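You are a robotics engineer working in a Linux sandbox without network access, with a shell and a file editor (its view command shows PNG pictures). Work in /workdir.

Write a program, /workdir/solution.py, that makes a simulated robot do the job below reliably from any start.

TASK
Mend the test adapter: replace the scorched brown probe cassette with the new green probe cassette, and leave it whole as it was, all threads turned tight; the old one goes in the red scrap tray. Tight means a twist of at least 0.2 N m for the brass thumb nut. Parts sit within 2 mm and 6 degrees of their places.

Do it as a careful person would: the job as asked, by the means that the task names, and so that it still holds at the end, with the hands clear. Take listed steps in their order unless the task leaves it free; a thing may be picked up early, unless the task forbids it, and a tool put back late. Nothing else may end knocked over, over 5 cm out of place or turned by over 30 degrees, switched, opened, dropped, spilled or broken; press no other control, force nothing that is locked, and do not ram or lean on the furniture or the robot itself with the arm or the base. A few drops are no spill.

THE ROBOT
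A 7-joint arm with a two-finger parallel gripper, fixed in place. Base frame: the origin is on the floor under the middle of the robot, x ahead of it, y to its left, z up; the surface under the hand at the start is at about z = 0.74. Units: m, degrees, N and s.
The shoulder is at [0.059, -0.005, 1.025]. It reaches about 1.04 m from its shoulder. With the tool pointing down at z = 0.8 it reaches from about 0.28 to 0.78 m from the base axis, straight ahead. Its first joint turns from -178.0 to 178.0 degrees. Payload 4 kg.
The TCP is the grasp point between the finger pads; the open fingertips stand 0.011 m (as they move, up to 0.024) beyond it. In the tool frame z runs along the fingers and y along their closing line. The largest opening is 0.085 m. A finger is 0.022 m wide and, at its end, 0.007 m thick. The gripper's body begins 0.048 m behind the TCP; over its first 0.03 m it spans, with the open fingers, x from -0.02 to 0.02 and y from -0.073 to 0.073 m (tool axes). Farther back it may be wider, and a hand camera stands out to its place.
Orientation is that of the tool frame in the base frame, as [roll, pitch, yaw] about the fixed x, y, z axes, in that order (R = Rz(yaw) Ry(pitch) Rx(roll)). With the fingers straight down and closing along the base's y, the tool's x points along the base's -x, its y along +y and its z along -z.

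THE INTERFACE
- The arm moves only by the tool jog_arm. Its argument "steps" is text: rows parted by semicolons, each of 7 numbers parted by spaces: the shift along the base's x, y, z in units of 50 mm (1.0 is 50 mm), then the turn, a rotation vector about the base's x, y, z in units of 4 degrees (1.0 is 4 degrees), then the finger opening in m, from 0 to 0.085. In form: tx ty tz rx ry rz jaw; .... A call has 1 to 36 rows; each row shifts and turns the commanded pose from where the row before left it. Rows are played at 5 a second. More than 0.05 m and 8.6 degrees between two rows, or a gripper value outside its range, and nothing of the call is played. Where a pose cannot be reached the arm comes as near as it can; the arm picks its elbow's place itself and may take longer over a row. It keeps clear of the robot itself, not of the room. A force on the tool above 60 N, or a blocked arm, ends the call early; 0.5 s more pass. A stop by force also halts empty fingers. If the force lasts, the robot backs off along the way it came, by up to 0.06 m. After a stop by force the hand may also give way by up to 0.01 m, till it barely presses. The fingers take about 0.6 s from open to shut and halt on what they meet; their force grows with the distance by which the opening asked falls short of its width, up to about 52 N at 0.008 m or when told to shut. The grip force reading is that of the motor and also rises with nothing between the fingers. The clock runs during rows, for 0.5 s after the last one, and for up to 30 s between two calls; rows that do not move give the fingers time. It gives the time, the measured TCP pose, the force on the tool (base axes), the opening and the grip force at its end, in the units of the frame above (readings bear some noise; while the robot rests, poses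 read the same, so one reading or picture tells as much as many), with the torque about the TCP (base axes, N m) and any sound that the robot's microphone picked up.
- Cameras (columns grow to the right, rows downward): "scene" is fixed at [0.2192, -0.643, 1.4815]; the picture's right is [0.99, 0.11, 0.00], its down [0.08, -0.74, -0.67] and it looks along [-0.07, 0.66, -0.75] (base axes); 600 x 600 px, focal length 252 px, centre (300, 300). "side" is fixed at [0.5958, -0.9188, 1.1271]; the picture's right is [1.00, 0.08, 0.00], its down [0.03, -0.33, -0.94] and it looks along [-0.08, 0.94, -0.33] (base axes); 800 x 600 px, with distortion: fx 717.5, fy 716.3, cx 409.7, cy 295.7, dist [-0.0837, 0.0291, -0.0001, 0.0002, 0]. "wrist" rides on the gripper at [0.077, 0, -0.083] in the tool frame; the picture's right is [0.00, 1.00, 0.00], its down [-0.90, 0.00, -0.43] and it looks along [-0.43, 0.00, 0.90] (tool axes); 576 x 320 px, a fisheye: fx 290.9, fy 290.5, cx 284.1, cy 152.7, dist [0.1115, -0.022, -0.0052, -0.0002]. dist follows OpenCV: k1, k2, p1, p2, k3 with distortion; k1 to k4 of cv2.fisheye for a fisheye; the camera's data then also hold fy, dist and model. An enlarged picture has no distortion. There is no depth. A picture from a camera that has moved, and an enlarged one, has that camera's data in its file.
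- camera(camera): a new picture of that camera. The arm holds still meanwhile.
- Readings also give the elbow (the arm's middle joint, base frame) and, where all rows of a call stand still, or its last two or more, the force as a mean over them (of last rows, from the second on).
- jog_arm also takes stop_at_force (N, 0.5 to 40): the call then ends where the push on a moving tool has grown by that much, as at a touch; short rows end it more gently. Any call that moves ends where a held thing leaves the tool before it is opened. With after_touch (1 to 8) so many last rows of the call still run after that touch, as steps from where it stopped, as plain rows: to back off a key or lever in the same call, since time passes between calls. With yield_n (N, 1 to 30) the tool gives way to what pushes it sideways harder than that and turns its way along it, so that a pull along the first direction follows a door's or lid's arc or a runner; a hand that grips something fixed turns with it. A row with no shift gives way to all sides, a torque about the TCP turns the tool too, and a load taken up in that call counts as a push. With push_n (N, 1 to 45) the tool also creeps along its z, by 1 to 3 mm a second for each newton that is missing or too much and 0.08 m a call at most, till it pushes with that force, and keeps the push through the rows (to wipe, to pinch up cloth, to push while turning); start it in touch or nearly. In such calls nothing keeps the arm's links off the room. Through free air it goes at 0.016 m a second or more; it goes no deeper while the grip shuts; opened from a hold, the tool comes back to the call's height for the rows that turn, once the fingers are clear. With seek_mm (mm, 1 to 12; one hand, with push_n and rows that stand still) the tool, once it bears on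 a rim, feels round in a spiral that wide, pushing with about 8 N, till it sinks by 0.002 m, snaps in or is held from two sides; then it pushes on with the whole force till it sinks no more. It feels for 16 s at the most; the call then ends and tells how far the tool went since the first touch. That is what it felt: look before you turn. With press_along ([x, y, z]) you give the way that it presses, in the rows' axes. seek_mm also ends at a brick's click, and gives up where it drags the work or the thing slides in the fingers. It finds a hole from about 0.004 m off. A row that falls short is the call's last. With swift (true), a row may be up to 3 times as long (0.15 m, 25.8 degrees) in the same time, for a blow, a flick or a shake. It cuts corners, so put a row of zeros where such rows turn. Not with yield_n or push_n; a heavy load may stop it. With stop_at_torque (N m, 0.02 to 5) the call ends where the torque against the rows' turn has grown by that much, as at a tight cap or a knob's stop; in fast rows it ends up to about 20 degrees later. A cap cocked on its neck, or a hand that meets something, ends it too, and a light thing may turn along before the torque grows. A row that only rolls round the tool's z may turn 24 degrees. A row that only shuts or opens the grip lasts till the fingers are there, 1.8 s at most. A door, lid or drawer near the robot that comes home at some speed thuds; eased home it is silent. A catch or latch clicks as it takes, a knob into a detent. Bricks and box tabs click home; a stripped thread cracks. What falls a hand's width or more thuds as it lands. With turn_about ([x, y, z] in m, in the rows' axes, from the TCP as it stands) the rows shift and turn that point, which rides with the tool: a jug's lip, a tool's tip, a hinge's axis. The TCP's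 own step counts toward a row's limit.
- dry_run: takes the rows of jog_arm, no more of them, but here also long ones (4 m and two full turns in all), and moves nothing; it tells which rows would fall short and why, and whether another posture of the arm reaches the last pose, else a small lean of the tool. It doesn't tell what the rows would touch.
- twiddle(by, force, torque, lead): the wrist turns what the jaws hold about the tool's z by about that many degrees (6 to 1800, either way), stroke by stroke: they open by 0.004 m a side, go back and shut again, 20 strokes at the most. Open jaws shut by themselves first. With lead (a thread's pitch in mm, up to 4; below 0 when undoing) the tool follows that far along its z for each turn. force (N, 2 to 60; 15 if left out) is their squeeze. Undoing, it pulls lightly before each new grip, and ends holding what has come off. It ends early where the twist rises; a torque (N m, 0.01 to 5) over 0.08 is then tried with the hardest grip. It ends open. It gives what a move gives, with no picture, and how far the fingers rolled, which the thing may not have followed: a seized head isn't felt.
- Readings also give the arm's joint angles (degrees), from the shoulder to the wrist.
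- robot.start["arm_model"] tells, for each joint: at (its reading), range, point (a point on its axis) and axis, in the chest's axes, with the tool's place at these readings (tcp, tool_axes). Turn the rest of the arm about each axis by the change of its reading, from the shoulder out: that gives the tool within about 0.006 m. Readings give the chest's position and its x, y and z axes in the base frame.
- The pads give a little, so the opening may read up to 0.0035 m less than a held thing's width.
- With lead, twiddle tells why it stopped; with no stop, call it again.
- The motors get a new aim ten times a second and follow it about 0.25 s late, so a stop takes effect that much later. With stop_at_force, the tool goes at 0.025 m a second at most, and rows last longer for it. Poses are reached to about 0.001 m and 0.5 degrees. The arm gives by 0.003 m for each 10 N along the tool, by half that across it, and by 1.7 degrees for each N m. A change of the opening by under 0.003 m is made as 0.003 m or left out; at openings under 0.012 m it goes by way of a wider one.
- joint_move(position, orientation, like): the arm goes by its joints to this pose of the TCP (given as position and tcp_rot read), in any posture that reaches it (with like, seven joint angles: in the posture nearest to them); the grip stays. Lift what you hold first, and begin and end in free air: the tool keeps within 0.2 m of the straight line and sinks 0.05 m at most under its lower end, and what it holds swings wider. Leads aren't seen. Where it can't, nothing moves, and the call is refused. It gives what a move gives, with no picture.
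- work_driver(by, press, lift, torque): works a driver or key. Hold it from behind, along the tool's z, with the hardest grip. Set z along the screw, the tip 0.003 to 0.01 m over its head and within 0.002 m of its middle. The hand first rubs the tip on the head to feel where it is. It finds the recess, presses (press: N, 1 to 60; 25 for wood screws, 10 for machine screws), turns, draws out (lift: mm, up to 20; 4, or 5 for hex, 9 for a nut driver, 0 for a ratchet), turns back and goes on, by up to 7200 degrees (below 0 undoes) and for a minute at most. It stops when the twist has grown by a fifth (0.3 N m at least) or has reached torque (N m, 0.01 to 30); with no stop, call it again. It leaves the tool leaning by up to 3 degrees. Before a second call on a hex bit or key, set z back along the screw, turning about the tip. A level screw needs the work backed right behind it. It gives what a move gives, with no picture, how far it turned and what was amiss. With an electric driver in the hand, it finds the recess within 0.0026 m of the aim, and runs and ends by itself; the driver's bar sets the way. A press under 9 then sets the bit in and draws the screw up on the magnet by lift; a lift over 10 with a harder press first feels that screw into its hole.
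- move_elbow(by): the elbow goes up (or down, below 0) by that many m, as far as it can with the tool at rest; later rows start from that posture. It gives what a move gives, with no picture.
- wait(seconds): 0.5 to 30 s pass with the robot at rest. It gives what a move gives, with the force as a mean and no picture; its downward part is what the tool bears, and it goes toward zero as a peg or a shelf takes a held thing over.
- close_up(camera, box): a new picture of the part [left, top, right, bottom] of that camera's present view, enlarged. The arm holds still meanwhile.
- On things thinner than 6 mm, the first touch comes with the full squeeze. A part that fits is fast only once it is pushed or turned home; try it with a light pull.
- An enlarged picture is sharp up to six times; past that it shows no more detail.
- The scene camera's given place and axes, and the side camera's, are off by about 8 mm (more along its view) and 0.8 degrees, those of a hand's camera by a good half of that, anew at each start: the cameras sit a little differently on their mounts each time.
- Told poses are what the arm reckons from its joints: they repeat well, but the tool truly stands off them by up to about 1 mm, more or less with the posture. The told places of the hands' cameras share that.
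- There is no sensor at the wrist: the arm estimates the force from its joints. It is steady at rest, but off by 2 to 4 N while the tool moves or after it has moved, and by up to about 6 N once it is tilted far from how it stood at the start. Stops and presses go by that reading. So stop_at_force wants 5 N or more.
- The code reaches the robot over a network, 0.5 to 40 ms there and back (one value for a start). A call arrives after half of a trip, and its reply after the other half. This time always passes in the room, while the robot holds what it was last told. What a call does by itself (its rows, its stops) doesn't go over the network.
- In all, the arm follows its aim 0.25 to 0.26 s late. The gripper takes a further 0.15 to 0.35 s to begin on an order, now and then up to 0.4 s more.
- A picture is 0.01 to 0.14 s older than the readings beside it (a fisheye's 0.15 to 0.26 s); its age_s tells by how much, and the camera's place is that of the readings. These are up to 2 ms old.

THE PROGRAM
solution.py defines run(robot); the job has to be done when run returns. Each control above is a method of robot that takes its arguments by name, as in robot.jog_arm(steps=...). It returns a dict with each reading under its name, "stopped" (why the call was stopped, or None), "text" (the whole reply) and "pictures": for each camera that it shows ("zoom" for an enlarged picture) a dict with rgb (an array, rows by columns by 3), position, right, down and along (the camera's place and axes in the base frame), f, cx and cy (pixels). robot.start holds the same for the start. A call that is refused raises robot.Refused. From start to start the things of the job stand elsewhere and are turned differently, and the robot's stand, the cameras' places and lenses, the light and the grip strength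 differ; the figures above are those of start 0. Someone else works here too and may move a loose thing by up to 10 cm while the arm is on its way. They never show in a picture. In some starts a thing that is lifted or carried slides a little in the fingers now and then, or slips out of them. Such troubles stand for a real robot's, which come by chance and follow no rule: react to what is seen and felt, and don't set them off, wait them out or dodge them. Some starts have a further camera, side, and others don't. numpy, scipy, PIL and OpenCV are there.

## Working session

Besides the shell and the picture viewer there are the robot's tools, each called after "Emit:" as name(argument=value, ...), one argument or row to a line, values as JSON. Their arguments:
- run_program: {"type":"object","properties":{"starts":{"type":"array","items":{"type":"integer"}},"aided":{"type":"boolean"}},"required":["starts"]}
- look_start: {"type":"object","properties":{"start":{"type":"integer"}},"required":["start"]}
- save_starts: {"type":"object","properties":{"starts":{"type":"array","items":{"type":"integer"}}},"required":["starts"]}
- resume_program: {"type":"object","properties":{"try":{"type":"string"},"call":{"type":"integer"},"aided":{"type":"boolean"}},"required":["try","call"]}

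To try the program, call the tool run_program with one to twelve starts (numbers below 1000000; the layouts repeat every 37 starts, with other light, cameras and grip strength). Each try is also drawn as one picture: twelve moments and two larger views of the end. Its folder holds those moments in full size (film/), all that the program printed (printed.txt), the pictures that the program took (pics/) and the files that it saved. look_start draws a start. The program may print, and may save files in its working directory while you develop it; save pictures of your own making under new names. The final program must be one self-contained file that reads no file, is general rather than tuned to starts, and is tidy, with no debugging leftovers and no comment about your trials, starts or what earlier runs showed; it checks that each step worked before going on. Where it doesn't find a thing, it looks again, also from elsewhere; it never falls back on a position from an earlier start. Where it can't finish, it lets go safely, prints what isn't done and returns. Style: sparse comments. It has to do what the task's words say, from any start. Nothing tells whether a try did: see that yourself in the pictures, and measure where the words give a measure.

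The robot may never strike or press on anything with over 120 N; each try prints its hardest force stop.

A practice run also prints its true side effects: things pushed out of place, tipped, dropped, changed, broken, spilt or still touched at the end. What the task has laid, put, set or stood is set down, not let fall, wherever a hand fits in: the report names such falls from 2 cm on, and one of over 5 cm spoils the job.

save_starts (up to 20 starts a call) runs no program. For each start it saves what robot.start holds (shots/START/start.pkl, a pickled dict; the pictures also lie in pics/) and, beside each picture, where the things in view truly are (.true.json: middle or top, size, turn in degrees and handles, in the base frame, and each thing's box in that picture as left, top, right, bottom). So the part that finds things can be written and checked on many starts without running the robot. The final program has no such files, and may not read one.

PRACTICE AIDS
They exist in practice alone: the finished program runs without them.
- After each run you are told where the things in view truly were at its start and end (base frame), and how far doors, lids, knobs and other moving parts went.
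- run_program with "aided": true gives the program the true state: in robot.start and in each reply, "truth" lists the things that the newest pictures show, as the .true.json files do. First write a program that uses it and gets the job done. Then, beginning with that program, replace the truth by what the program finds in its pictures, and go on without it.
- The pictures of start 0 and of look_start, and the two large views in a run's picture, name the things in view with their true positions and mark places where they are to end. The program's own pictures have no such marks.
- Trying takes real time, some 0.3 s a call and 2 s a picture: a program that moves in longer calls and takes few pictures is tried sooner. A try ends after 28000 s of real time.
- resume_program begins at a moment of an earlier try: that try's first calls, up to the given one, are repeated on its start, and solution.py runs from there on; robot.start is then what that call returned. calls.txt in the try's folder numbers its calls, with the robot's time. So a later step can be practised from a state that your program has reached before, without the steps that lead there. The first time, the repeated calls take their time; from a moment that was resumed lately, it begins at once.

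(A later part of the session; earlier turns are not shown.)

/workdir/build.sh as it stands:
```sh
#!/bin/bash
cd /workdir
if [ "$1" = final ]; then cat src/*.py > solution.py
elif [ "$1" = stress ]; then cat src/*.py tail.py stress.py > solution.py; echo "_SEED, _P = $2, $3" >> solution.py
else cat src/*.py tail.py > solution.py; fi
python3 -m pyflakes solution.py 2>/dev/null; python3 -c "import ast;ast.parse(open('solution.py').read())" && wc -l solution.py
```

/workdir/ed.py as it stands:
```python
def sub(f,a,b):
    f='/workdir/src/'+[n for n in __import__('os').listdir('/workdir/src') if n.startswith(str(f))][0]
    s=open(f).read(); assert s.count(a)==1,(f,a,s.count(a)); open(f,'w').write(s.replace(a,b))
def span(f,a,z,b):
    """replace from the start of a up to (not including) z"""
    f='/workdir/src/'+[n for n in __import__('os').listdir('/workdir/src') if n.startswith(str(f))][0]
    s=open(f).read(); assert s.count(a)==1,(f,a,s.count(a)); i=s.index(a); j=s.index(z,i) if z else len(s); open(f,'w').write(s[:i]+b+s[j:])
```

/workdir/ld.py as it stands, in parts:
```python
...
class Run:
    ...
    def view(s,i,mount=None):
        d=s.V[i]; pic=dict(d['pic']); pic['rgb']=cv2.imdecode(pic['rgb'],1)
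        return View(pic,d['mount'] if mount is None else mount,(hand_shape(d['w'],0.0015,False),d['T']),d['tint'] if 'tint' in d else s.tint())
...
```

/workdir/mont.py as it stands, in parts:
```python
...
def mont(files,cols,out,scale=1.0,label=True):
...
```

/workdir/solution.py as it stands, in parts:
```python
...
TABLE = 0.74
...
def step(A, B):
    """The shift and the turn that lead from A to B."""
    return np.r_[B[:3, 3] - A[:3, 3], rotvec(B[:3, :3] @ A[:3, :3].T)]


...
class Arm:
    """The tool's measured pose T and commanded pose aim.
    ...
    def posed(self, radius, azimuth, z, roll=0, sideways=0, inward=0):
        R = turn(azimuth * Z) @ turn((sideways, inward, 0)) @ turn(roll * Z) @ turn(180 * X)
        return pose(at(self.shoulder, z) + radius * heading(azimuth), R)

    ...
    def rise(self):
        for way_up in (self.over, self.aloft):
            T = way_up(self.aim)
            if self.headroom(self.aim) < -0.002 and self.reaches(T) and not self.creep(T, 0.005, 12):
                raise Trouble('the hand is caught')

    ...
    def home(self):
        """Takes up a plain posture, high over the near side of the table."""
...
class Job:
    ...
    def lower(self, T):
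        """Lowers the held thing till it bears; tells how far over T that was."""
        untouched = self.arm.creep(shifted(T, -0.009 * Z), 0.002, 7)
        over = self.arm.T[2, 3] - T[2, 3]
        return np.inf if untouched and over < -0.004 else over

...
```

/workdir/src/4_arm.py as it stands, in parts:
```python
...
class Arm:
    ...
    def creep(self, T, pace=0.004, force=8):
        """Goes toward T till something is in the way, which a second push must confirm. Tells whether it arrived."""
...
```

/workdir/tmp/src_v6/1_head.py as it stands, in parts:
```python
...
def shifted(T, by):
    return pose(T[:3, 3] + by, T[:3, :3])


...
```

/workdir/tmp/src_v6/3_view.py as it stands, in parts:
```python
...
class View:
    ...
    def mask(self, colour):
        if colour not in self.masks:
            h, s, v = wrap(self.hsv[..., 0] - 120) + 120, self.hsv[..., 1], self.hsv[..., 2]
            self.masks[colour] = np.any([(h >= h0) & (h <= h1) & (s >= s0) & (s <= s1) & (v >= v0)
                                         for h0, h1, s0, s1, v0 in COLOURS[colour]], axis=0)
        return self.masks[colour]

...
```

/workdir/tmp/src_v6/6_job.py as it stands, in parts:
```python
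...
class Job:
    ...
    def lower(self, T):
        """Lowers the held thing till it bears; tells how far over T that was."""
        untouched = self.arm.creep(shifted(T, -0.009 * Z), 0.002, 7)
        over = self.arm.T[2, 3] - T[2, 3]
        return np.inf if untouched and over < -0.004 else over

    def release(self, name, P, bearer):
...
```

```bash
cd /workdir && grep -B6 -A3 "lower = inf" runs/031_start20017/log.txt | grep -v "choose" | cut -c1-170 | head -36;  n=$(grep -n "no free place" runs/031_start20017/log.txt | head -1 | cut -d: -f1); sed -n "$n,\$p" runs/031_start20017/log.txt | grep -v "close_up\|camera\|REFUSE\|joint_move" | cut -c1-170 | awk '/TRUTH/{l=$0;next} {if(l!=""){print l;l=""};print}' | head -40
```

```text
        TRUTH nut [([0.474, 0.201, 0.766], -159.0, 7), ([0.429, -0.281, 0.748], 119.0, 0)]
    > lower <0.4816 0.1865 0.7716 y-62.9 t-52.0>
      . jog_arm 13 7 t 952.4 [0.4824, 0.1865, 0.7657] [-180.0, 52.1, -62.9] F [0.3, 1.3, 2.6] w 0.025 J3 -1.3 J7 -28.9 stopped in row 12: TOUCH 
          TRUTH nut [([0.474, 0.201, 0.749], -159.0, 7), ([0.429, -0.281, 0.748], 119.0, 0)]
      . jog_arm 4 7 t 953.8 [0.4826, 0.1865, 0.7656] [-179.9, 52.2, -62.8] F [-0.7, 0.6, 8.4] w 0.025 J3 -1.3 J7 -28.8  
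          TRUTH nut [([0.475, 0.201, 0.749], -159.0, 7), ([0.429, -0.281, 0.748], 119.0, 0)]
    < lower = inf (1.2s)
    . jog_arm 8 12 t 956.5 [0.4821, 0.1865, 0.7877] [180.0, 52.1, -62.9] F [1.0, 0.8, 0.3] w 0.025 J3 -1.2 J7 -30.3  
        TRUTH nut [([0.474, 0.201, 0.771], -159.0, 7), ([0.429, -0.281, 0.748], 119.0, 0)]
--
        TRUTH nut [([0.619, 0.191, 0.791], -4.0, 7), ([0.429, -0.281, 0.748], 119.0, 0)]
    . jog_arm 8 8 t 974.4 [0.6184, 0.2072, 0.7828] [-179.8, 52.3, 93.2] F [-0.6, 0.3, -1.9] w 0.025 J3 3.6 J7 51.0  
        TRUTH nut [([0.619, 0.191, 0.766], -4.0, 7), ([0.429, -0.281, 0.748], 119.0, 0)]
    > lower <0.6190 0.2073 0.7718 y92.8 t-52.1>
      . jog_arm 13 7 t 977.5 [0.6183, 0.2079, 0.7655] [-180.0, 52.5, 93.0] F [-1.7, -0.2, 3.0] w 0.025 J3 3.7 J7 50.4  
          TRUTH nut [([0.619, 0.191, 0.749], -4.0, 7), ([0.429, -0.281, 0.748], 119.0, 0)]
    < lower = inf (0.8s)
    . jog_arm 8 12 t 980.4 [0.6184, 0.2077, 0.7866] [-179.8, 52.3, 93.1] F [-1.4, 0.8, -2.3] w 0.025 J3 3.7 J7 51.2  
        TRUTH nut [([0.619, 0.191, 0.77], -4.0, 7), ([0.429, -0.281, 0.748], 119.0, 0)]
--
    . jog_arm 8 8 t 997.7 [0.5613, 0.2906, 0.7834] [-180.0, 52.2, -42.2] F [0.7, 1.9, 0.8] w 0.025 J3 -8.8 J7 -48.8  
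        TRUTH nut [([0.549, 0.301, 0.767], -139.0, 7), ([0.429, -0.281, 0.748], 119.0, 0)]
    > lower <0.5611 0.2906 0.7720 y-42.1 t-52.2>
      . jog_arm 13 7 t 1000.8 [0.5613, 0.2906, 0.7658] [-179.9, 52.2, -42.2] F [0.6, 1.8, 2.9] w 0.025 J3 -8.7 J7 -48.1 stopped in row 13: TOUCH 
          TRUTH nut [([0.549, 0.301, 0.749], -139.0, 7), ([0.429, -0.281, 0.748], 119.0, 0)]
      . jog_arm 4 7 t 1002.1 [0.5615, 0.2907, 0.7657] [-179.8, 52.4, -42.0] F [-0.6, 0.9, 8.0] w 0.025 J3 -8.7 J7 -48.1  
    < lower = inf (1.2s)
    . jog_arm 8 12 t 1005.0 [0.5617, 0.2905, 0.7883] [-179.9, 52.2, -42.2] F [0.8, 1.5, 0.2] w 0.025 J3 -8.9 J7 -49.1  
        TRUTH nut [([0.549, 0.301, 0.771], -139.0, 7), ([0.429, -0.281, 0.748], 119.0, 0)]
--
        TRUTH nut [([0.431, 0.285, 0.792], -118.0, 7), ([0.429, -0.281, 0.748], 119.0, 0)]
    . jog_arm 8 8 t 1018.0 [0.4466, 0.2797, 0.7835] [179.9, 52.2, -21.4] F [0.5, -0.2, 2.4] w 0.025 J3 -10.0 J7 -34.2  
        TRUTH nut [([0.431, 0.285, 0.766], -118.0, 7), ([0.429, -0.281, 0.748], 119.0, 0)]
    > lower <0.4469 0.2794 0.7722 y-21.2 t-52.3>
      . jog_arm 13 7 t 1021.1 [0.4472, 0.2793, 0.7657] [180.0, 52.5, -21.2] F [-0.2, 1.3, 7.6] w 0.025 J3 -9.9 J7 -33.5  
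          TRUTH nut [([0.432, 0.285, 0.749], -118.0, 7), ([0.429, -0.281, 0.748], 119.0, 0)]
  ! park Trouble('there is no free place on the table')
! put_on Trouble('there is no free place on the table')
> free_hand
  . wait 0.5 t 1042.3 [0.4763, 0.3959, 0.7655] [-179.9, 52.7, -28.4] F [1.1, 1.7, 6.5] w 0.025 J3 -11.0 J7 -48.1  
  > park nut1
    < choose . . = [<0.3791 0.3553 0.7725 y-8.9 t-52.4> <0.3500 0.3600 0.7400 y171.1 t0.0>] (0.8s)
    . jog_arm 8 12 t 1045.2 [0.4759, 0.3956, 0.788] [180.0, 52.5, -28.6] F [1.1, 1.5, 0.1] w 0.025 J3 -11.2 J7 -49.0  
        TRUTH nut [([0.462, 0.403, 0.771], -126.0, 7), ([0.429, -0.281, 0.748], 119.0, 0)]
    . jog_arm 18 12 t 1047.8 [0.4753, 0.3961, 0.8421] [-179.9, 52.5, -28.5] F [1.7, 1.9, 0.5] w 0.0 J3 -11.7 J7 -51.7 stopped in row 12: the held thing left the tool 
        TRUTH nut [([0.416, 0.363, 0.75], 43.0, 178), ([0.429, -0.281, 0.748], 119.0, 0)]
  ! park Trouble('stopped in row 12: the held thing left the tool; the commanded pose is now the measured one')
! free_hand Trouble('stopped in row 12: the held thing left the tool; the commanded pose is now the measured one')
> free_hand
  . wait 0.5 t 1048.9 [0.4753, 0.396, 0.842] [180.0, 52.5, -28.6] F [1.7, 1.9, 0.8] w 0.0 J3 -11.7 J7 -51.8  
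      TRUTH nut [([0.416, 0.362, 0.748], 48.0, 180), ([0.429, -0.281, 0.748], 119.0, 0)]
  . jog_arm 3 t 1050.6 [0.4753, 0.396, 0.842] [180.0, 52.5, -28.6] F [1.7, 1.9, 0.7] w 0.0122 J3 -11.7 J7 -51.8  
  . jog_arm 8 12 t 1052.8 [0.4929, 0.3869, 0.8573] [180.0, 52.5, -28.6] F [0.5, 2.0, 1.2] w 0.0122 J3 -11.6 J7 -53.6  
  . jog_arm 4 12 t 1054.1 [0.4927, 0.3869, 0.866] [180.0, 52.5, -28.6] F [1.4, 1.5, -0.7] w 0.0122 J3 -11.7 J7 -54.1  
> search nut1
  < choose . = [<0.4495 0.4103 0.9600 y-3.5 t0.0>] (0.0s)
  . jog_arm 10 t 1056.7 [0.45, 0.41, 0.9599] [180.0, 0.0, -3.7] F [-0.2, 0.2, 0.4] w 0.0848 J3 -0.5 J7 -50.2  
  < choose . = [<0.4495 0.4103 0.9600 y96.5 t0.0>] (0.0s)
  . jog_arm 15 t 1060.7 [0.4497, 0.4106, 0.96] [-179.9, -0.1, 96.3] F [-1.2, 0.2, -0.6] w 0.0848 J3 -23.9 J7 39.3  
  < sightings nut1 [v67 v68] [0.4495, 0.4103, 0.76] 0.25 = [<0.4165 0.3623 0.7400 y0.0 t0.0> <0.4405 0.3713 0.8000 y0.0 t0.0> <0.4195 0.3893 0.8000 y0.0 t0.0>] (0.6s)
  > recognise nut1 <0.4165 0.3623 0.7400 y0.0 t0.0>
    < choose . = [<0.4165 0.3623 0.8594 y-9.5 t0.0>] (0.1s)
    . jog_arm 16 t 1065.5 [0.4169, 0.3628, 0.859] [179.9, 0.1, -9.5] F [0.5, 0.5, 0.0] w 0.0848 J3 2.8 J7 -53.0  
    < choose . = [<0.4165 0.3623 0.8594 y100.5 t0.0>] (0.1s)
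    . jog_arm 16 t 1069.4 [0.4164, 0.3622, 0.859] [179.9, 0.0, 100.6] F [-1.3, 0.2, 0.3] w 0.0848 J3 -26.3 J7 38.4  
    < sightings nut1 [v69 v70] [0.4165, 0.3623, 0.748] 0.0725 = [<0.4165 0.3623 0.7400 y0.0 t0.0> <0.4075 0.3863 0.8000 y0.0 t0.0> <0.4435 0.3563 0.8100 y0.0 t0.0>] (0.1s
    fit [v69 v70] brass n 33 score 0.78 <0.4157 0.3618 0.7565 y-0.1 t-0.8> d [0.3, 0.3, 21.2] (3.1s)
  < recognise = True (13.0s)
> put_on nut1
  > take nut1
    > approach nut1
      < choose . . = [<0.4120 0.3499 0.7659 y74.9 t-50.0> 0.047 [<0.0000 0.0000 0.0110 y105.0 t-0.0> 0.025 0.008 0.009]] (0.8s)
      . jog_arm 10 t 1083.0 [0.4074, 0.3311, 0.8588] [179.7, -50.1, 74.9] F [1.4, 0.0, 2.4] w 0.0467 J3 -52.8 J7 46.5  
      fit [v71] brass n 5 score 0.91 <0.4157 0.3616 0.7560 y179.9 t0.0> d [0.4, -0.2, 0.0] (0.1s)
      . jog_arm 3 t 1084.5 [0.4073, 0.3312, 0.8587] [179.7, -50.1, 74.9] F [1.4, 0.0, 2.5] w 0.0467 J3 -52.8 J7 46.5  
      . jog_arm 18 8 t 1088.6 [0.4072, 0.3313, 0.7818] [179.7, -50.0, 74.9] F [0.3, -0.5, 3.0] w 0.0467 J3 -43.1 J7 52.0  
```

```bash
cd /workdir && python3 - <<'EOF'
from ed import *
sub(6,'''        untouched = self.arm.creep(shifted(T, -0.009 * Z), 0.002, 7)
        over = self.arm.T[2, 3] - T[2, 3]
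        return np.inf if untouched and over < -0.004 else over
''','''        return np.inf if self.arm.creep(shifted(T, -0.02 * Z), 0.002, 7) else self.arm.T[2, 3] - T[2, 3]
''')
EOF
cat stress.py; echo ------; cat stress2.py; echo -----; cat stress3.py
```

```text
# ======== development: let things fall on purpose ========
_take = Job.take
_rng = [None]
_dropped = Counter()
def _take2(self, name):
    _take(self, name)
    arm, bench = self.arm, self.bench
    if _rng[0] is None: _rng[0] = np.random.default_rng([_SEED, int(abs(arm.T[0, 3]) * 1e4)])
    rng = _rng[0]
    key = (name, self.seated('new'))
    if _dropped[key] or rng.random() > _P: return
    _dropped[key] += 1
    for _ in range(200):
        about = bench.where('adapter')[:3, 3] if rng.random() < 0.6 else bench.where('tray')[:3, 3] if rng.random() < 0.3 else arm.T[:3, 3]
        p = about + rng.uniform(-0.13, 0.13, 3)
        r, az = arm.bearing(p)
        c = arm.polar(arm.aim)
        lean = rng.uniform(-1, 1, 2) * rng.choice([0, 0, 15, 35])
        T = arm.aloft(arm.posed(r, az, TABLE, np.clip(c[3] + rng.uniform(-60, 60), -130, 130), *lean))
        if arm.reaches(T) and ndimage.distance_transform_edt(bench.top)[bench.cell(p)] > 13: break
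    else: return
    arm.travel(T)
    _log('DROP', name, _f(T), _f(lean))
    arm.jaw = OPEN
    arm.go(shifted(arm.aim, 0.015 * heading(rng.uniform(0, 360))), 0.006)
    bench.lose(name)
    raise Trouble('let fall on purpose')
Job.take = _take2
TRIES = 12
------


# ======== development: let things fall on purpose, at chosen places ========
_take = Job.take
_rng = [None]
_dropped = Counter()
def _take2(self, name):
    _take(self, name)
    arm, bench = self.arm, self.bench
    if _rng[0] is None: _rng[0] = np.random.default_rng([_SEED, int(abs(arm.T[0, 3]) * 1e4)])
    rng = _rng[0]
    key = (name, self.seated('new'))
    if _dropped[key]: return
    if name == 'frame' and self.seated('new') or name == 'new':
        seat = bench.where('adapter') @ SEATS[name]
        opts = [self.tool_for(name, seat @ flat((*rng.uniform(-0.004, 0.004, 2), 0), a + rng.uniform(-5, 5))) for a in (0, 180)]
        T = min(opts, key=lambda T: abs(arm.polar(T)[3]))
        if not arm.reaches(arm.aloft(T)): return
        arm.travel(T)
        arm.creep(shifted(T, (0.027 if name == 'frame' else 0.035) * Z))
    elif name == 'nut1' and not self.seated('new') or name == 'nut2' and self.seated('new') and rng.random() < 0.4:
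        bench.locate('tray') if False else None
        p = bench.where('tray')[:3, 3] + rng.uniform(-0.03, 0.03, 3)
        r, az = arm.bearing(p)
        for lean in range(0, 40, 5):
            T = arm.posed(r, az, TABLE + 0.12, arm.polar(arm.aim)[3], 0, -lean)
            if arm.reaches(T) and arm.reaches(shifted(T, 0.02 * Z)): break
        else: return
        arm.travel(T)
    else: return
    _dropped[key] += 1
    _log('DROP', name, _f(T))
    arm.grip(OPEN)
    bench.lose(name)
    raise Trouble('let fall on purpose')
Job.take = _take2
TRIES = 12
-----


# ======== development: let the frame fall so that it hooks on one stud ========
_take = Job.take
_rng = [None]
_dropped = Counter()
def _take2(self, name):
    _take(self, name)
    arm, bench = self.arm, self.bench
    if _rng[0] is None: _rng[0] = np.random.default_rng([_SEED, int(abs(arm.T[0, 3]) * 1e4)])
    rng = _rng[0]
    key = (name, self.seated('new'))
    if _dropped[key] >= 2 or name != 'frame': return
    seat = bench.where('adapter') @ SEATS[name]
    stud = apply(seat, STUDS[rng.integers(2)])
    a = rng.choice([-1, 1]) * rng.choice([2, 3, 4, 6, 12])
    P = swung(seat, a * Z, stud)
    T = self.tool_for(name, P)
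    if not arm.reaches(arm.aloft(T)) or T[2, 2] > -0.97 or abs(arm.polar(T)[3]) > 150: return
    arm.travel(T)
    self.sight('adapter')
    T = self.tool_for(name, P)
    arm.creep(shifted(T, 0.024 * Z))
    arm.settle()
    _dropped[key] += 1
    _log('DROP', name, _f(T), a)
    arm.grip(OPEN)
    bench.lose(name)
    raise Trouble('let fall on purpose')
Job.take = _take2
_wrap(Job, 'unhook')
```

```bash
cd /workdir && ./build.sh stress 77 0.45
```

```text
1821 solution.py
```

Emit:
run_program(
  starts=[20001,20003,20005,20010,20012,20014,20019,20023,20026,20029],
  aided=true,
)

```text
start 20001: the program ran to its end; ended at 1893 s after 634 calls; force stops 0; side effects: none; picture: runs/032_start20001/film.png
truly, at the start (base frame, m): grey test adapter middle [0.381, 0.422, 0.778], turned -5.0 degrees; green probe cassette middle [0.45, 0.653, 0.755], turned 171.0 degrees; blue clamping frame middle [0.381, 0.422, 0.799], turned -5.0 degrees; brass thumb nut middle [0.315, 0.428, 0.812], turned -5.0 degrees; brass thumb nut middle [0.446, 0.417, 0.812], turned -5.0 degrees; scorched brown probe cassette middle [0.381, 0.422, 0.789], turned -5.0 degrees; red scrap tray top [0.612, 0.272, 0.744], turned -45.0 degrees
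truly, at the end (base frame, m): grey test adapter middle [0.381, 0.421, 0.778], turned -5.0 degrees; green probe cassette middle [0.381, 0.422, 0.789], turned -5.0 degrees; blue clamping frame middle [0.381, 0.422, 0.799], turned -5.0 degrees; brass thumb nut middle [0.315, 0.428, 0.812], turned -85.0 degrees; brass thumb nut middle [0.446, 0.416, 0.812], turned 153.0 degrees; scorched brown probe cassette middle [0.613, 0.271, 0.759], turned -45.0 degrees; red scrap tray top [0.614, 0.272, 0.744], turned -45.0 degrees; red scrap tray middle [0.614, 0.272, 0.755], turned -45.0 degrees
Trouble: let fall on purpose.
Trouble: let fall on purpose.
Trouble: let fall on purpose.
Trouble: the fingers missed the clamping frame.
Trouble: the fingers missed the clamping frame.
Trouble: let fall on purpose.
Trouble: let fall on purpose.
Done.
real 993 s, 133 views

start 20003: the program ran to its end; ended at 3618 s after 1613 calls; force stops 0; side effects: adapter nut on the floor; picture: runs/032_start20003/film.png
truly, at the start (base frame, m): grey test adapter middle [0.563, 0.33, 0.778], turned -10.0 degrees; green probe cassette middle [0.6, 0.621, 0.755], turned 19.0 degrees; blue clamping frame middle [0.563, 0.331, 0.799], turned -10.0 degrees; brass thumb nut middle [0.498, 0.342, 0.812], turned -10.0 degrees; brass thumb nut middle [0.628, 0.32, 0.812], turned -10.0 degrees; scorched brown probe cassette middle [0.563, 0.331, 0.789], turned -10.0 degrees; red scrap tray top [0.753, 0.202, 0.744], turned -45.0 degrees
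truly, at the end (base frame, m): grey test adapter middle [0.563, 0.33, 0.778], turned -10.0 degrees; green probe cassette middle [0.563, 0.331, 0.789], turned -10.0 degrees; blue clamping frame middle [0.563, 0.331, 0.799], turned -10.0 degrees; brass thumb nut middle [0.498, 0.342, 0.812], turned -69.0 degrees; brass thumb nut middle [0.158, -0.247, 0.013], turned -136.0 degrees; scorched brown probe cassette middle [0.753, 0.201, 0.759], turned -45.0 degrees; red scrap tray top [0.753, 0.202, 0.744], turned -45.0 degrees
Trouble: let fall on purpose.
Trouble: let fall on purpose.
Trouble: the fingers missed the clamping frame.
Trouble: the fingers missed the clamping frame.
Trouble: let fall on purpose.
Trouble: let fall on purpose.
Trouble: let fall on purpose.
Trouble: let fall on purpose.
Trouble: the thumb nut is not to be seen.
Trouble: the thumb nut is not to be seen.
Trouble: the thumb nut is not to be seen.
Trouble: the thumb nut is not to be seen.
Trouble: the thumb nut is not to be seen.
Trouble: the thumb nut is not to be seen.
Trouble: the thumb nut is not to be seen.
Trouble: the thumb nut is not to be seen.
Trouble: the thumb nut is not to be seen.
Trouble: the thumb nut is not to be seen.
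Not done: find the thumb nut; put on the second nut; tighten the second nut; check the work.
real 1575 s, 360 views

start 20005: the program ran to its end; ended at 2988 s after 1202 calls; force stops 0; side effects: none; picture: runs/032_start20005/film.png
truly, at the start (base frame, m): grey test adapter middle [0.405, 0.32, 0.778], turned -83.0 degrees; green probe cassette middle [0.348, 0.664, 0.755], turned 156.0 degrees; blue clamping frame middle [0.406, 0.321, 0.799], turned -83.0 degrees; brass thumb nut middle [0.399, 0.386, 0.812], turned -83.0 degrees; brass thumb nut middle [0.414, 0.255, 0.812], turned -83.0 degrees; scorched brown probe cassette middle [0.406, 0.321, 0.789], turned -83.0 degrees; red scrap tray top [0.647, 0.237, 0.744], turned -45.0 degrees; red scrap tray middle [0.647, 0.237, 0.755], turned -45.0 degrees
truly, at the end (base frame, m): grey test adapter middle [0.405, 0.321, 0.778], turned -83.0 degrees; green probe cassette middle [0.406, 0.321, 0.789], turned 97.0 degrees; blue clamping frame middle [0.406, 0.32, 0.799], turned -84.0 degrees; brass thumb nut middle [0.398, 0.386, 0.812], turned 4.0 degrees; brass thumb nut middle [0.484, -0.017, 0.748], turned 82.0 degrees; scorched brown probe cassette middle [0.647, 0.238, 0.759], turned -45.0 degrees; red scrap tray top [0.647, 0.237, 0.744], turned -45.0 degrees; red scrap tray middle [0.647, 0.237, 0.755], turned -45.0 degrees
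Trouble: let fall on purpose.
Trouble: the thumb nut is stuck.
Trouble: let fall on purpose.
Trouble: let fall on purpose.
Trouble: let fall on purpose.
Trouble: the clamping frame is not between the fingers.
Trouble: let fall on purpose.
Trouble: stopped in row 14: the held thing left the tool; the commanded pose is now the measured one.
Trouble: stopped in row 10: the held thing left the tool; the commanded pose is now the measured one.
Trouble: let fall on purpose.
Trouble: the thumb nut is not to be seen.
Trouble: the thumb nut is not to be seen.
Trouble: the thumb nut is not to be seen.
Trouble: the thumb nut is not to be seen.
Trouble: the thumb nut is not to be seen.
Trouble: the thumb nut is not to be seen.
Not done: find the thumb nut; put on the second nut; tighten the second nut; check the work.
real 1605 s, 277 views

start 20010: the program ran to its end; ended at 1387 s after 536 calls; force stops 0; side effects: adapter worn was dropped, not set down; picture: runs/032_start20010/film.png
truly, at the start (base frame, m): grey test adapter middle [0.426, -0.058, 0.778], turned -100.0 degrees; green probe cassette middle [0.602, 0.079, 0.755], turned 124.0 degrees; blue clamping frame middle [0.427, -0.058, 0.799], turned -100.0 degrees; brass thumb nut middle [0.438, 0.007, 0.812], turned -100.0 degrees; brass thumb nut middle [0.415, -0.123, 0.812], turned -100.0 degrees; scorched brown probe cassette middle [0.427, -0.058, 0.789], turned -100.0 degrees; red scrap tray top [0.575, -0.24, 0.744], turned -90.0 degrees; red scrap tray middle [0.575, -0.24, 0.755], turned -90.0 degrees; leaflet middle [0.778, -0.018, 0.873], turned -90.0 degrees
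truly, at the end (base frame, m): grey test adapter middle [0.426, -0.058, 0.778], turned -100.0 degrees; green probe cassette middle [0.602, 0.079, 0.755], turned 124.0 degrees; blue clamping frame middle [0.441, 0.221, 0.745], turned -150.0 degrees; brass thumb nut middle [0.405, -0.186, 0.748], turned 26.0 degrees; brass thumb nut middle [0.42, -0.292, 0.748], turned 167.0 degrees; scorched brown probe cassette middle [0.322, 0.022, 0.755], turned -157.0 degrees; red scrap tray top [0.575, -0.24, 0.744], turned -90.0 degrees; leaflet middle [0.778, -0.018, 0.873], turned -90.0 degrees; red scrap tray middle [0.575, -0.24, 0.755], turned -90.0 degrees
Trouble: let fall on purpose.
Trouble: let fall on purpose.
Trouble: the brown cassette is not to be seen.
Trouble: the brown cassette is not to be seen.
Trouble: the brown cassette is not to be seen.
Trouble: the brown cassette is not to be seen.
Trouble: the brown cassette is not to be seen.
Trouble: the brown cassette is not to be seen.
Trouble: the brown cassette is not to be seen.
Trouble: the brown cassette is not to be seen.
Trouble: the brown cassette is not to be seen.
Trouble: the brown cassette is not to be seen.
Trouble: the brown cassette is not to be seen.
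Trouble: the brown cassette is not to be seen.
Not done: find the brown cassette; put the brown cassette in the tray; put the green cassette in place; put the clamping frame in place; put on the first nut; tighten the first nut; put on the second nut; tighten the second nut; check the work.
real 957 s, 140 views

start 20012: the program ran to its end; ended at 2064 s after 690 calls; force stops 0; side effects: none; picture: runs/032_start20012/film.png
truly, at the start (base frame, m): grey test adapter middle [0.561, 0.49, 0.778], turned -4.0 degrees; green probe cassette middle [0.397, 0.596, 0.755], turned -100.0 degrees; blue clamping frame middle [0.561, 0.49, 0.799], turned -4.0 degrees; brass thumb nut middle [0.495, 0.495, 0.812], turned -4.0 degrees; brass thumb nut middle [0.627, 0.486, 0.812], turned -4.0 degrees; scorched brown probe cassette middle [0.561, 0.49, 0.789], turned -4.0 degrees; red scrap tray top [0.682, 0.272, 0.744], turned -45.0 degrees; red scrap tray middle [0.682, 0.272, 0.755], turned -45.0 degrees
truly, at the end (base frame, m): grey test adapter middle [0.558, 0.491, 0.778], turned -2.0 degrees; green probe cassette middle [0.558, 0.491, 0.789], turned -2.0 degrees; blue clamping frame middle [0.559, 0.492, 0.799], turned -2.0 degrees; brass thumb nut middle [0.492, 0.494, 0.812], turned 22.0 degrees; brass thumb nut middle [0.624, 0.489, 0.812], turned 20.0 degrees; scorched brown probe cassette middle [0.684, 0.272, 0.759], turned -45.0 degrees; red scrap tray top [0.682, 0.272, 0.744], turned -45.0 degrees; red scrap tray middle [0.682, 0.272, 0.755], turned -45.0 degrees
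Trouble: let fall on purpose.
Trouble: let fall on purpose.
Trouble: no way to reach it.
Trouble: the scrap tray is not where it should be.
Trouble: let fall on purpose.
Trouble: the thumb nut is not where it should be.
Done.
real 1172 s, 144 views

start 20014: the program ran to its end; ended at 1880 s after 620 calls; force stops 0; side effects: none; picture: runs/032_start20014/film.png
truly, at the start (base frame, m): grey test adapter middle [0.454, 0.5, 0.778], turned -40.0 degrees; green probe cassette middle [0.314, 0.729, 0.755], turned 19.0 degrees; blue clamping frame middle [0.454, 0.5, 0.799], turned -40.0 degrees; brass thumb nut middle [0.404, 0.542, 0.812], turned -40.0 degrees; brass thumb nut middle [0.505, 0.458, 0.812], turned -40.0 degrees; scorched brown probe cassette middle [0.454, 0.5, 0.789], turned -40.0 degrees; red scrap tray top [0.612, 0.272, 0.744], turned -45.0 degrees
truly, at the end (base frame, m): grey test adapter middle [0.454, 0.499, 0.778], turned -40.0 degrees; green probe cassette middle [0.454, 0.5, 0.789], turned -40.0 degrees; blue clamping frame middle [0.454, 0.501, 0.799], turned -40.0 degrees; brass thumb nut middle [0.404, 0.542, 0.812], turned -10.0 degrees; brass thumb nut middle [0.505, 0.458, 0.812], turned 25.0 degrees; scorched brown probe cassette middle [0.612, 0.273, 0.759], turned 135.0 degrees; red scrap tray top [0.612, 0.272, 0.744], turned -45.0 degrees; red scrap tray middle [0.612, 0.272, 0.755], turned -45.0 degrees
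Trouble: let fall on purpose.
Trouble: the thumb nut is stuck.
Trouble: the thumb nut is stuck.
Trouble: the thumb nut is stuck.
Trouble: the thumb nut is stuck.
Trouble: the thumb nut is not where it should be.
Trouble: let fall on purpose.
Trouble: let fall on purpose.
Trouble: let fall on purpose.
Trouble: let fall on purpose.
Done.
real 1088 s, 131 views

start 20019: the program ran to its end; ended at 2270 s after 934 calls; force stops 0; side effects: adapter nut on the floor; picture: runs/032_start20019/film.png
truly, at the start (base frame, m): grey test adapter middle [0.518, 0.471, 0.778], turned -84.0 degrees; green probe cassette middle [0.42, 0.64, 0.755], turned 172.0 degrees; blue clamping frame middle [0.519, 0.471, 0.799], turned -84.0 degrees; brass thumb nut middle [0.512, 0.536, 0.812], turned -84.0 degrees; brass thumb nut middle [0.525, 0.405, 0.812], turned -84.0 degrees; scorched brown probe cassette middle [0.519, 0.471, 0.789], turned -84.0 degrees; red scrap tray top [0.753, 0.343, 0.744], turned -45.0 degrees
truly, at the end (base frame, m): grey test adapter middle [0.518, 0.471, 0.778], turned -85.0 degrees; green probe cassette middle [0.42, 0.64, 0.755], turned 172.0 degrees; blue clamping frame middle [0.519, 0.471, 0.799], turned -85.0 degrees; brass thumb nut middle [0.567, 0.279, 0.748], turned 40.0 degrees; brass thumb nut middle [0.286, 0.413, 0.008], turned -57.0 degrees; scorched brown probe cassette middle [0.519, 0.471, 0.789], turned -85.0 degrees; red scrap tray top [0.759, 0.353, 0.744], turned -50.0 degrees
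Trouble: let fall on purpose.
Trouble: the fingers missed the thumb nut.
Trouble: let fall on purpose.
Trouble: the thumb nut is not to be seen.
Trouble: the thumb nut is not to be seen.
Trouble: the thumb nut is not to be seen.
Trouble: the thumb nut is not to be seen.
Trouble: the thumb nut is not to be seen.
Trouble: the thumb nut is not to be seen.
Trouble: the thumb nut is not to be seen.
Trouble: the thumb nut is not to be seen.
Trouble: the thumb nut is not to be seen.
Trouble: the thumb nut is not to be seen.
Not done: find the thumb nut; take off the second nut; take off the frame; put the brown cassette in the tray; put the green cassette in place; put on the first nut; tighten the first nut; put on the second nut; tighten the second nut; check the work.
real 1141 s, 194 views

start 20023: the program ran to its end; ended at 2943 s after 1241 calls; force stops 0; side effects: adapter nut on the floor; picture: runs/032_start20023/film.png
truly, at the start (base frame, m): grey test adapter middle [0.581, 0.261, 0.778], turned -46.0 degrees; green probe cassette middle [0.471, 0.58, 0.755], turned -95.0 degrees; blue clamping frame middle [0.581, 0.261, 0.799], turned -46.0 degrees; brass thumb nut middle [0.535, 0.309, 0.812], turned -46.0 degrees; brass thumb nut middle [0.627, 0.214, 0.812], turned -46.0 degrees; scorched brown probe cassette middle [0.581, 0.261, 0.789], turned -46.0 degrees; red scrap tray top [0.617, 0.497, 0.744], turned -68.0 degrees; red scrap tray middle [0.617, 0.497, 0.755], turned -68.0 degrees
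truly, at the end (base frame, m): grey test adapter middle [0.581, 0.261, 0.778], turned -46.0 degrees; green probe cassette middle [0.581, 0.261, 0.789], turned -46.0 degrees; blue clamping frame middle [0.582, 0.261, 0.799], turned -46.0 degrees; brass thumb nut middle [0.535, 0.309, 0.812], turned 129.0 degrees; brass thumb nut middle [0.592, 1.105, 0.01], turned 74.0 degrees; scorched brown probe cassette middle [0.617, 0.497, 0.759], turned -69.0 degrees; red scrap tray top [0.617, 0.499, 0.744], turned -68.0 degrees; red scrap tray middle [0.617, 0.499, 0.755], turned -68.0 degrees
Trouble: stopped in row 5: the held thing left the tool; the commanded pose is now the measured one.
Trouble: let fall on purpose.
Trouble: let fall on purpose.
Trouble: let fall on purpose.
Trouble: let fall on purpose.
Trouble: let fall on purpose.
Trouble: the thumb nut is not where it should be.
Trouble: let fall on purpose.
Trouble: no way to reach it.
Trouble: the thumb nut is not to be seen.
Trouble: the thumb nut is not to be seen.
Trouble: the thumb nut is not to be seen.
Trouble: the thumb nut is not to be seen.
Trouble: the thumb nut is not to be seen.
Trouble: the thumb nut is not to be seen.
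Trouble: the thumb nut is not to be seen.
Not done: find the thumb nut; put on the second nut; tighten the second nut; check the work.
real 1430 s, 274 views

start 20026: the program ran to its end; ended at 3276 s after 1294 calls; force stops 0; side effects: adapter nut is still touched; picture: runs/032_start20026/film.png
truly, at the start (base frame, m): grey test adapter middle [0.501, 0.562, 0.778], turned -30.0 degrees; green probe cassette middle [0.675, 0.309, 0.755], turned 131.0 degrees; blue clamping frame middle [0.501, 0.563, 0.799], turned -30.0 degrees; brass thumb nut middle [0.444, 0.596, 0.812], turned -30.0 degrees; brass thumb nut middle [0.558, 0.53, 0.812], turned -30.0 degrees; scorched brown probe cassette middle [0.501, 0.563, 0.789], turned -30.0 degrees; red scrap tray top [0.45, 0.32, 0.744], turned 50.0 degrees
truly, at the end (base frame, m): grey test adapter middle [0.483, 0.539, 0.778], turned -30.0 degrees; green probe cassette middle [0.483, 0.539, 0.789], turned -30.0 degrees; blue clamping frame middle [0.483, 0.539, 0.799], turned -30.0 degrees; brass thumb nut middle [0.426, 0.572, 0.812], turned 134.0 degrees; brass thumb nut middle [-0.038, 0.13, 0.152], turned -16.0 degrees; scorched brown probe cassette middle [0.462, 0.309, 0.759], turned -140.0 degrees; red scrap tray top [0.461, 0.309, 0.744], turned 40.0 degrees; red scrap tray middle [0.461, 0.309, 0.755], turned 40.0 degrees
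Trouble: let fall on purpose.
Trouble: let fall on purpose.
Trouble: let fall on purpose.
Trouble: let fall on purpose.
Trouble: the green cassette is not between the fingers.
Trouble: let fall on purpose.
Trouble: let fall on purpose.
Trouble: let fall on purpose.
Trouble: the thumb nut is not to be seen.
Trouble: the thumb nut is not to be seen.
Trouble: the thumb nut is not to be seen.
Trouble: the thumb nut is not to be seen.
Trouble: stopped in row 28: the arm was blocked (arm near the robot's body); the commanded pose is now the measured one.
Trouble: the thumb nut is not to be seen.
Trouble: the thumb nut is not to be seen.
Trouble: the thumb nut is not to be seen.
Trouble: the arm falls short.
Not done: find the thumb nut; put on the second nut; tighten the second nut; slide the adapter back; check the work.
real 1628 s, 295 views

start 20029: the program ran to its end; ended at 1743 s after 557 calls; force stops 0; side effects: none; picture: runs/032_start20029/film.png
truly, at the start (base frame, m): grey test adapter middle [0.485, 0.289, 0.778], turned -16.0 degrees; green probe cassette middle [0.635, 0.423, 0.755], turned 145.0 degrees; blue clamping frame middle [0.485, 0.289, 0.799], turned -16.0 degrees; brass thumb nut middle [0.421, 0.307, 0.812], turned -16.0 degrees; brass thumb nut middle [0.549, 0.272, 0.812], turned -16.0 degrees; scorched brown probe cassette middle [0.485, 0.289, 0.789], turned -16.0 degrees; red scrap tray top [0.753, 0.202, 0.744], turned -45.0 degrees
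truly, at the end (base frame, m): grey test adapter middle [0.485, 0.289, 0.778], turned -15.0 degrees; green probe cassette middle [0.485, 0.289, 0.789], turned 165.0 degrees; blue clamping frame middle [0.485, 0.289, 0.799], turned -15.0 degrees; brass thumb nut middle [0.421, 0.307, 0.812], turned 133.0 degrees; brass thumb nut middle [0.549, 0.272, 0.812], turned 164.0 degrees; scorched brown probe cassette middle [0.754, 0.202, 0.759], turned -45.0 degrees; red scrap tray top [0.753, 0.202, 0.744], turned -45.0 degrees
Trouble: let fall on purpose.
Trouble: the clamping frame is not between the fingers.
Trouble: let fall on purpose.
Trouble: stopped in row 3: the held thing left the tool; the commanded pose is now the measured one.
Done.
real 1004 s, 108 views
```

```bash
cd /workdir && for s in 20010 20005; do n=$(grep -n "DROP" runs/032_start$s/log.txt | tail -1 | cut -d: -f1); sed -n "$n,\$p" runs/032_start$s/log.txt | grep -v "jog_arm\|close_up\|camera\|joint_move\|choose" | cut -c1-230 | head -24; echo; done; python3 ev.py 20010 2>&1 | head -5
```

```text
  DROP old <0.4056 -0.0117 0.8633 y32.1 t0.0> [0.0, -0.0]
      TRUTH old [([0.322, 0.022, 0.755], -157.0, 0)]
! scrap Trouble('let fall on purpose')
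> free_hand
  . wait 0.5 t 668.5 [0.4205, -0.0069, 0.8632] [180.0, 0.1, 32.0] F [0.3, -0.1, 0.0] w 0.0851 J3 -30.6 J7 13.7  
> search old
  < sightings old [v30 v31] [0.4206, -0.0072, 0.76] 0.25 = [<0.3246 0.0228 0.7500 y24.0 t0.0>] (1.3s)
  > recognise old <0.3246 0.0228 0.7500 y24.0 t0.0>
  < recognise = False (0.1s)
  < sightings old [v32 v33 v34] [0.6067, 0.0622, 0.74] 0.5 = [] (4.4s)
  < sightings old [v35 v36 v37 v38] [0.6067, 0.0622, 0.74] 0.7 = [<0.3277 0.0262 0.7400 y24.0 t0.0>] (10.1s)
  > recognise old <0.3277 0.0262 0.7400 y24.0 t0.0>
  < recognise = False (0.1s)
! search Trouble('the brown cassette is not to be seen')
> free_hand
  . wait 0.5 t 729.8 [0.3274, -0.362, 1.0698] [-179.7, -24.8, -53.4] F [0.8, 0.8, -0.5] w 0.0851 J3 -1.5 J7 1.0  
> search old
  < sightings old [v39 v40] [0.4206, -0.0072, 0.76] 0.25 = [<0.3306 0.0198 0.7600 y24.0 t0.0>] (1.7s)
  > recognise old <0.3306 0.0198 0.7600 y24.0 t0.0>
  < recognise = False (0.1s)
  < sightings old [v41 v42 v43] [0.6067, 0.0622, 0.74] 0.5 = [] (9.1s)
  < sightings old [v44 v45 v46 v47] [0.6067, 0.0622, 0.74] 0.7 = [<0.3277 0.0262 0.7400 y24.0 t0.0>] (10.9s)
  > recognise old <0.3277 0.0262 0.7400 y24.0 t0.0>
  < recognise = False (0.2s)

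  DROP nut2 <0.6005 0.1154 0.8651 y61.4 t-10.4> [9.6081, -3.9559]
      TRUTH nut [([0.398, 0.386, 0.812], 4.0, 0), ([0.484, -0.017, 0.748], 82.0, 180)]
! put_on Trouble('let fall on purpose')
> free_hand
  . wait 0.5 t 1653.0 [0.5844, 0.1138, 0.8651] [-177.1, -9.7, 61.5] F [0.6, -1.1, -0.6] w 0.0851 J3 -17.3 J7 51.2  
> search nut2
  < sightings nut2 [v115 v116] [0.5864, 0.1185, 0.76] 0.25 = [<0.4844 -0.0165 0.7400 y0.0 t0.0> <0.4154 0.3045 0.8000 y0.0 t0.0> <0.3734 0.3585 0.7600 y0.0 t0.0> <0.5084 -0.0045 0.7800 y0.0 t0.0> <0.5144 0.0345 0.8100 y0.0 t0.0> <
  > recognise nut2 <0.4844 -0.0165 0.7400 y0.0 t0.0>
    < sightings nut2 [v117 v118] [0.4844, -0.0165, 0.748] 0.0725 = [<0.4844 -0.0165 0.7400 y0.0 t0.0> <0.5084 -0.0075 0.8000 y0.0 t0.0>] (0.2s)
  < recognise = False (4.4s)
  > recognise nut2 <0.4154 0.3045 0.8000 y0.0 t0.0>
    < sightings nut2 [v119 v120] [0.4154, 0.3045, 0.808] 0.0725 = [<0.4094 0.3045 0.8000 y0.0 t0.0>] (0.1s)
    fit [v119 v120] brass n 33 score 0.33 <0.4131 0.3113 0.8183 y88.3 t-19.9> d [1.0, -1.4, 18.1] (3.7s)
  < recognise = False (16.4s)
  > recognise nut2 <0.3734 0.3585 0.7600 y0.0 t0.0>
    < sightings nut2 [v121 v122] [0.3734, 0.3585, 0.768] 0.0725 = [<0.4034 0.3405 0.7900 y0.0 t0.0> <0.4124 0.3015 0.7900 y0.0 t0.0>] (0.1s)
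    fit [v121 v122] brass n 33 score 0.49 <0.4014 0.3508 0.8022 y14.9 t-89.3> d [-2.9, 10.1, 13.2] (3.5s)
  < recognise = False (16.2s)
  < sightings nut2 [v123 v124 v125] [0.4638, 0.3734, 0.74] 0.5 = [<0.4878 -0.0076 0.7700 y0.0 t0.0> <0.7188 0.4814 0.8100 y0.0 t0.0> <0.6558 0.5444 0.8100 y0.0 t0.0> <0.0408 0.8234 0.7900 y0.0 t0.0> <0.6798 0.5204 0.8000 y0.0 t0.0
  > recognise nut2 <0.4878 -0.0076 0.7700 y0.0 t0.0>
    < sightings nut2 [v126 v127] [0.4878, -0.0076, 0.778] 0.0725 = [<0.4848 -0.0166 0.7400 y0.0 t0.0> <0.5028 -0.0346 0.8100 y0.0 t0.0> <0.4998 0.0074 0.8100 y0.0 t0.0>] (0.2s)
  < recognise = False (4.8s)
  > recognise nut2 <0.7188 0.4814 0.8100 y0.0 t0.0>
    < sightings nut2 [v128 v129] [0.7188, 0.4814, 0.818] 0.0725 = [] (0.1s)

43 > take_off nut1
103 DROP nut1 
129 rec nut1 True [v13 v14] brass score 0.90 <0.4058 -0.1865 0.7401 y0.0 t0.4> TRUTH [([0.405, -0.186, 0.748], 26.0, 0), ([0.415, -0.123, 0.812], -100.0, 0)]
130 > take_off nut2
185 > park nut2
```

```bash
cd /workdir && python3 - <<'EOF'
from ld import *
R=Run('032_start20005'); ims=[]
for i in (117,118,126):
    v=R.view(i); m=v.picture['rgb'][:,:,::-1].copy(); k=v.mask('brass'); mm=m.copy(); mm[k]=(255,0,255); ims+= [m,mm]
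R2=Run('032_start20010'); ims.append(cv2.resize(R2.view(30).picture['rgb'][:,:,::-1],m.shape[1::-1]))
mont(ims,4,'tmp/a.png',0.6,label=False)
print(R.view(117).tint)
EOF
grep -A8 "recognise old <0.3246" runs/032_start20010/log.txt | cut -c1-150 | head -5
```

```text
[0.9297 1.     0.9914]
  > recognise old <0.3246 0.0228 0.7500 y24.0 t0.0>
    ! choose NoWay('no way to reach it')
  < recognise = False (0.1s)
  . jog_arm 13 t 682.2 [0.472, -0.1792, 1.0699] [179.8, -34.9, -23.6] F [2.1, 1.4, 0.7] w 0.0851 J3 -16.4 J7 1.2  
  . jog_arm 3 t 683.3 [0.4735, -0.1787, 1.0699] [179.8, -34.9, -23.5] F [1.7, 1.5, 0.2] w 0.0851 J3 -16.5 J7 0.8  
```

View /workdir/tmp/a.png

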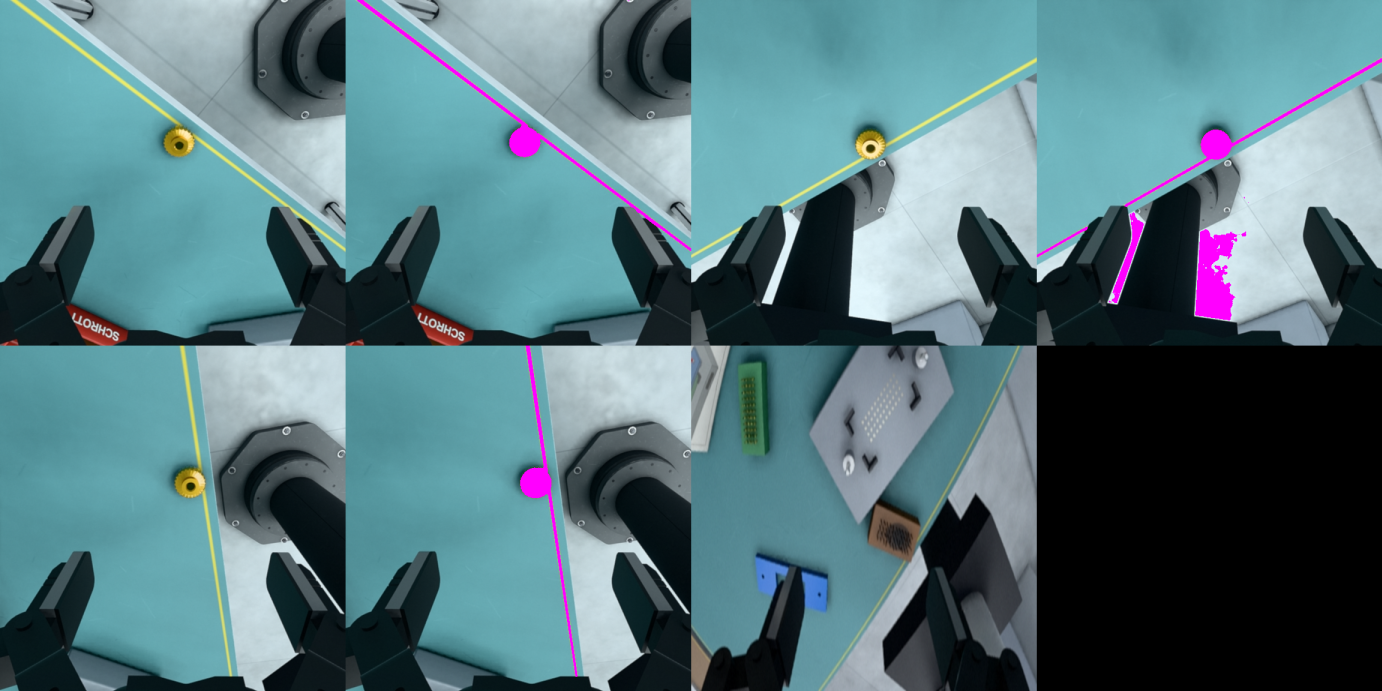

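```bash
cd /workdir && cat src/*.py > solution.py && cat >> solution.py <<'EOF'


def run(robot):
    arm = Arm(robot); arm.ahead = 0.0
    arm.rise(); arm.home()
    print('shoulder', arm.shoulder, arm.upper, arm.fore, arm.hand)
    for az in (0, 30, -30):
        for roll in (0, 90, -90, 140):
            line = []
            for r in (0.28, 0.26, 0.24, 0.22, 0.20):
                a = arm.posed(0.42, az, TABLE + 0.31, roll); b = arm.posed(r, az, TABLE + 0.12, roll); c = arm.posed(r, az, TABLE + 0.025, roll)
                way = [arm.aim, a, b, c]
                rows = [step(A, B) for A, B in zip(way, way[1:])]
                t = robot.dry_run(steps='; '.join(' '.join('%.5f' % v for v in (*w[:3] / 0.05, *w[3:] / 4, 0.085)) for w in rows))['text']
                if az == 0 and roll == 0 and r in (0.28, 0.20): print(t)
                line.append('ok' if 'short' not in t or 'no row' in t.lower() else t[:0] + 'X')
            print(az, roll, line)
EOF
```

```text
(no output)
```

Emit:
run_program(
  starts=[20010],
  aided=true,
)

```text
start 20010: the program ran to its end; ended at 10 s after 62 calls; force stops 0; side effects: none; picture: runs/033_start20010/film.png
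truly, at the start (base frame, m): grey test adapter middle [0.426, -0.058, 0.778], turned -100.0 degrees; green probe cassette middle [0.602, 0.079, 0.755], turned 124.0 degrees; blue clamping frame middle [0.427, -0.058, 0.799], turned -100.0 degrees; brass thumb nut middle [0.438, 0.007, 0.812], turned -100.0 degrees; brass thumb nut middle [0.415, -0.123, 0.812], turned -100.0 degrees; scorched brown probe cassette middle [0.427, -0.058, 0.789], turned -100.0 degrees; red scrap tray top [0.575, -0.24, 0.744], turned -90.0 degrees; red scrap tray middle [0.575, -0.24, 0.755], turned -90.0 degrees; leaflet middle [0.778, -0.018, 0.873], turned -90.0 degrees
truly, at the end (base frame, m): grey test adapter middle [0.426, -0.058, 0.778], turned -100.0 degrees; green probe cassette middle [0.602, 0.079, 0.755], turned 124.0 degrees; blue clamping frame middle [0.427, -0.058, 0.799], turned -100.0 degrees; brass thumb nut middle [0.438, 0.007, 0.812], turned -100.0 degrees; brass thumb nut middle [0.415, -0.123, 0.812], turned -100.0 degrees; scorched brown probe cassette middle [0.427, -0.058, 0.789], turned -100.0 degrees; red scrap tray top [0.575, -0.24, 0.744], turned -90.0 degrees; leaflet middle [0.778, -0.018, 0.873], turned -90.0 degrees; red scrap tray middle [0.575, -0.24, 0.755], turned -90.0 degrees
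shoulder [6.0200e-02 2.0000e-04 1.0247e+00] 0.42083216369474424 0.3143956424634413 0.3095000646203487
every row is in reach
would fall short: row 3 (row 3: joint 4 at its end (1 is at the shoulder); short by 0.08 m and 0.0 degrees; no clear posture reaches the last pose from here; it does with the tool turned by [-11.0, 11.0, 0.0] degrees about the base axes)
0 0 ['ok', 'ok', 'ok', 'X', 'X']
0 90 ['ok', 'ok', 'ok', 'X', 'X']
0 -90 ['ok', 'ok', 'ok', 'X', 'X']
0 140 ['ok', 'ok', 'ok', 'X', 'X']
30 0 ['ok', 'ok', 'ok', 'X', 'X']
30 90 ['ok', 'ok', 'ok', 'X', 'X']
30 -90 ['ok', 'ok', 'ok', 'X', 'X']
30 140 ['ok', 'ok', 'ok', 'X', 'X']
-30 0 ['ok', 'ok', 'ok', 'X', 'X']
-30 90 ['ok', 'ok', 'ok', 'X', 'X']
-30 -90 ['ok', 'ok', 'ok', 'X', 'X']
-30 140 ['ok', 'ok', 'ok', 'X', 'X']
```

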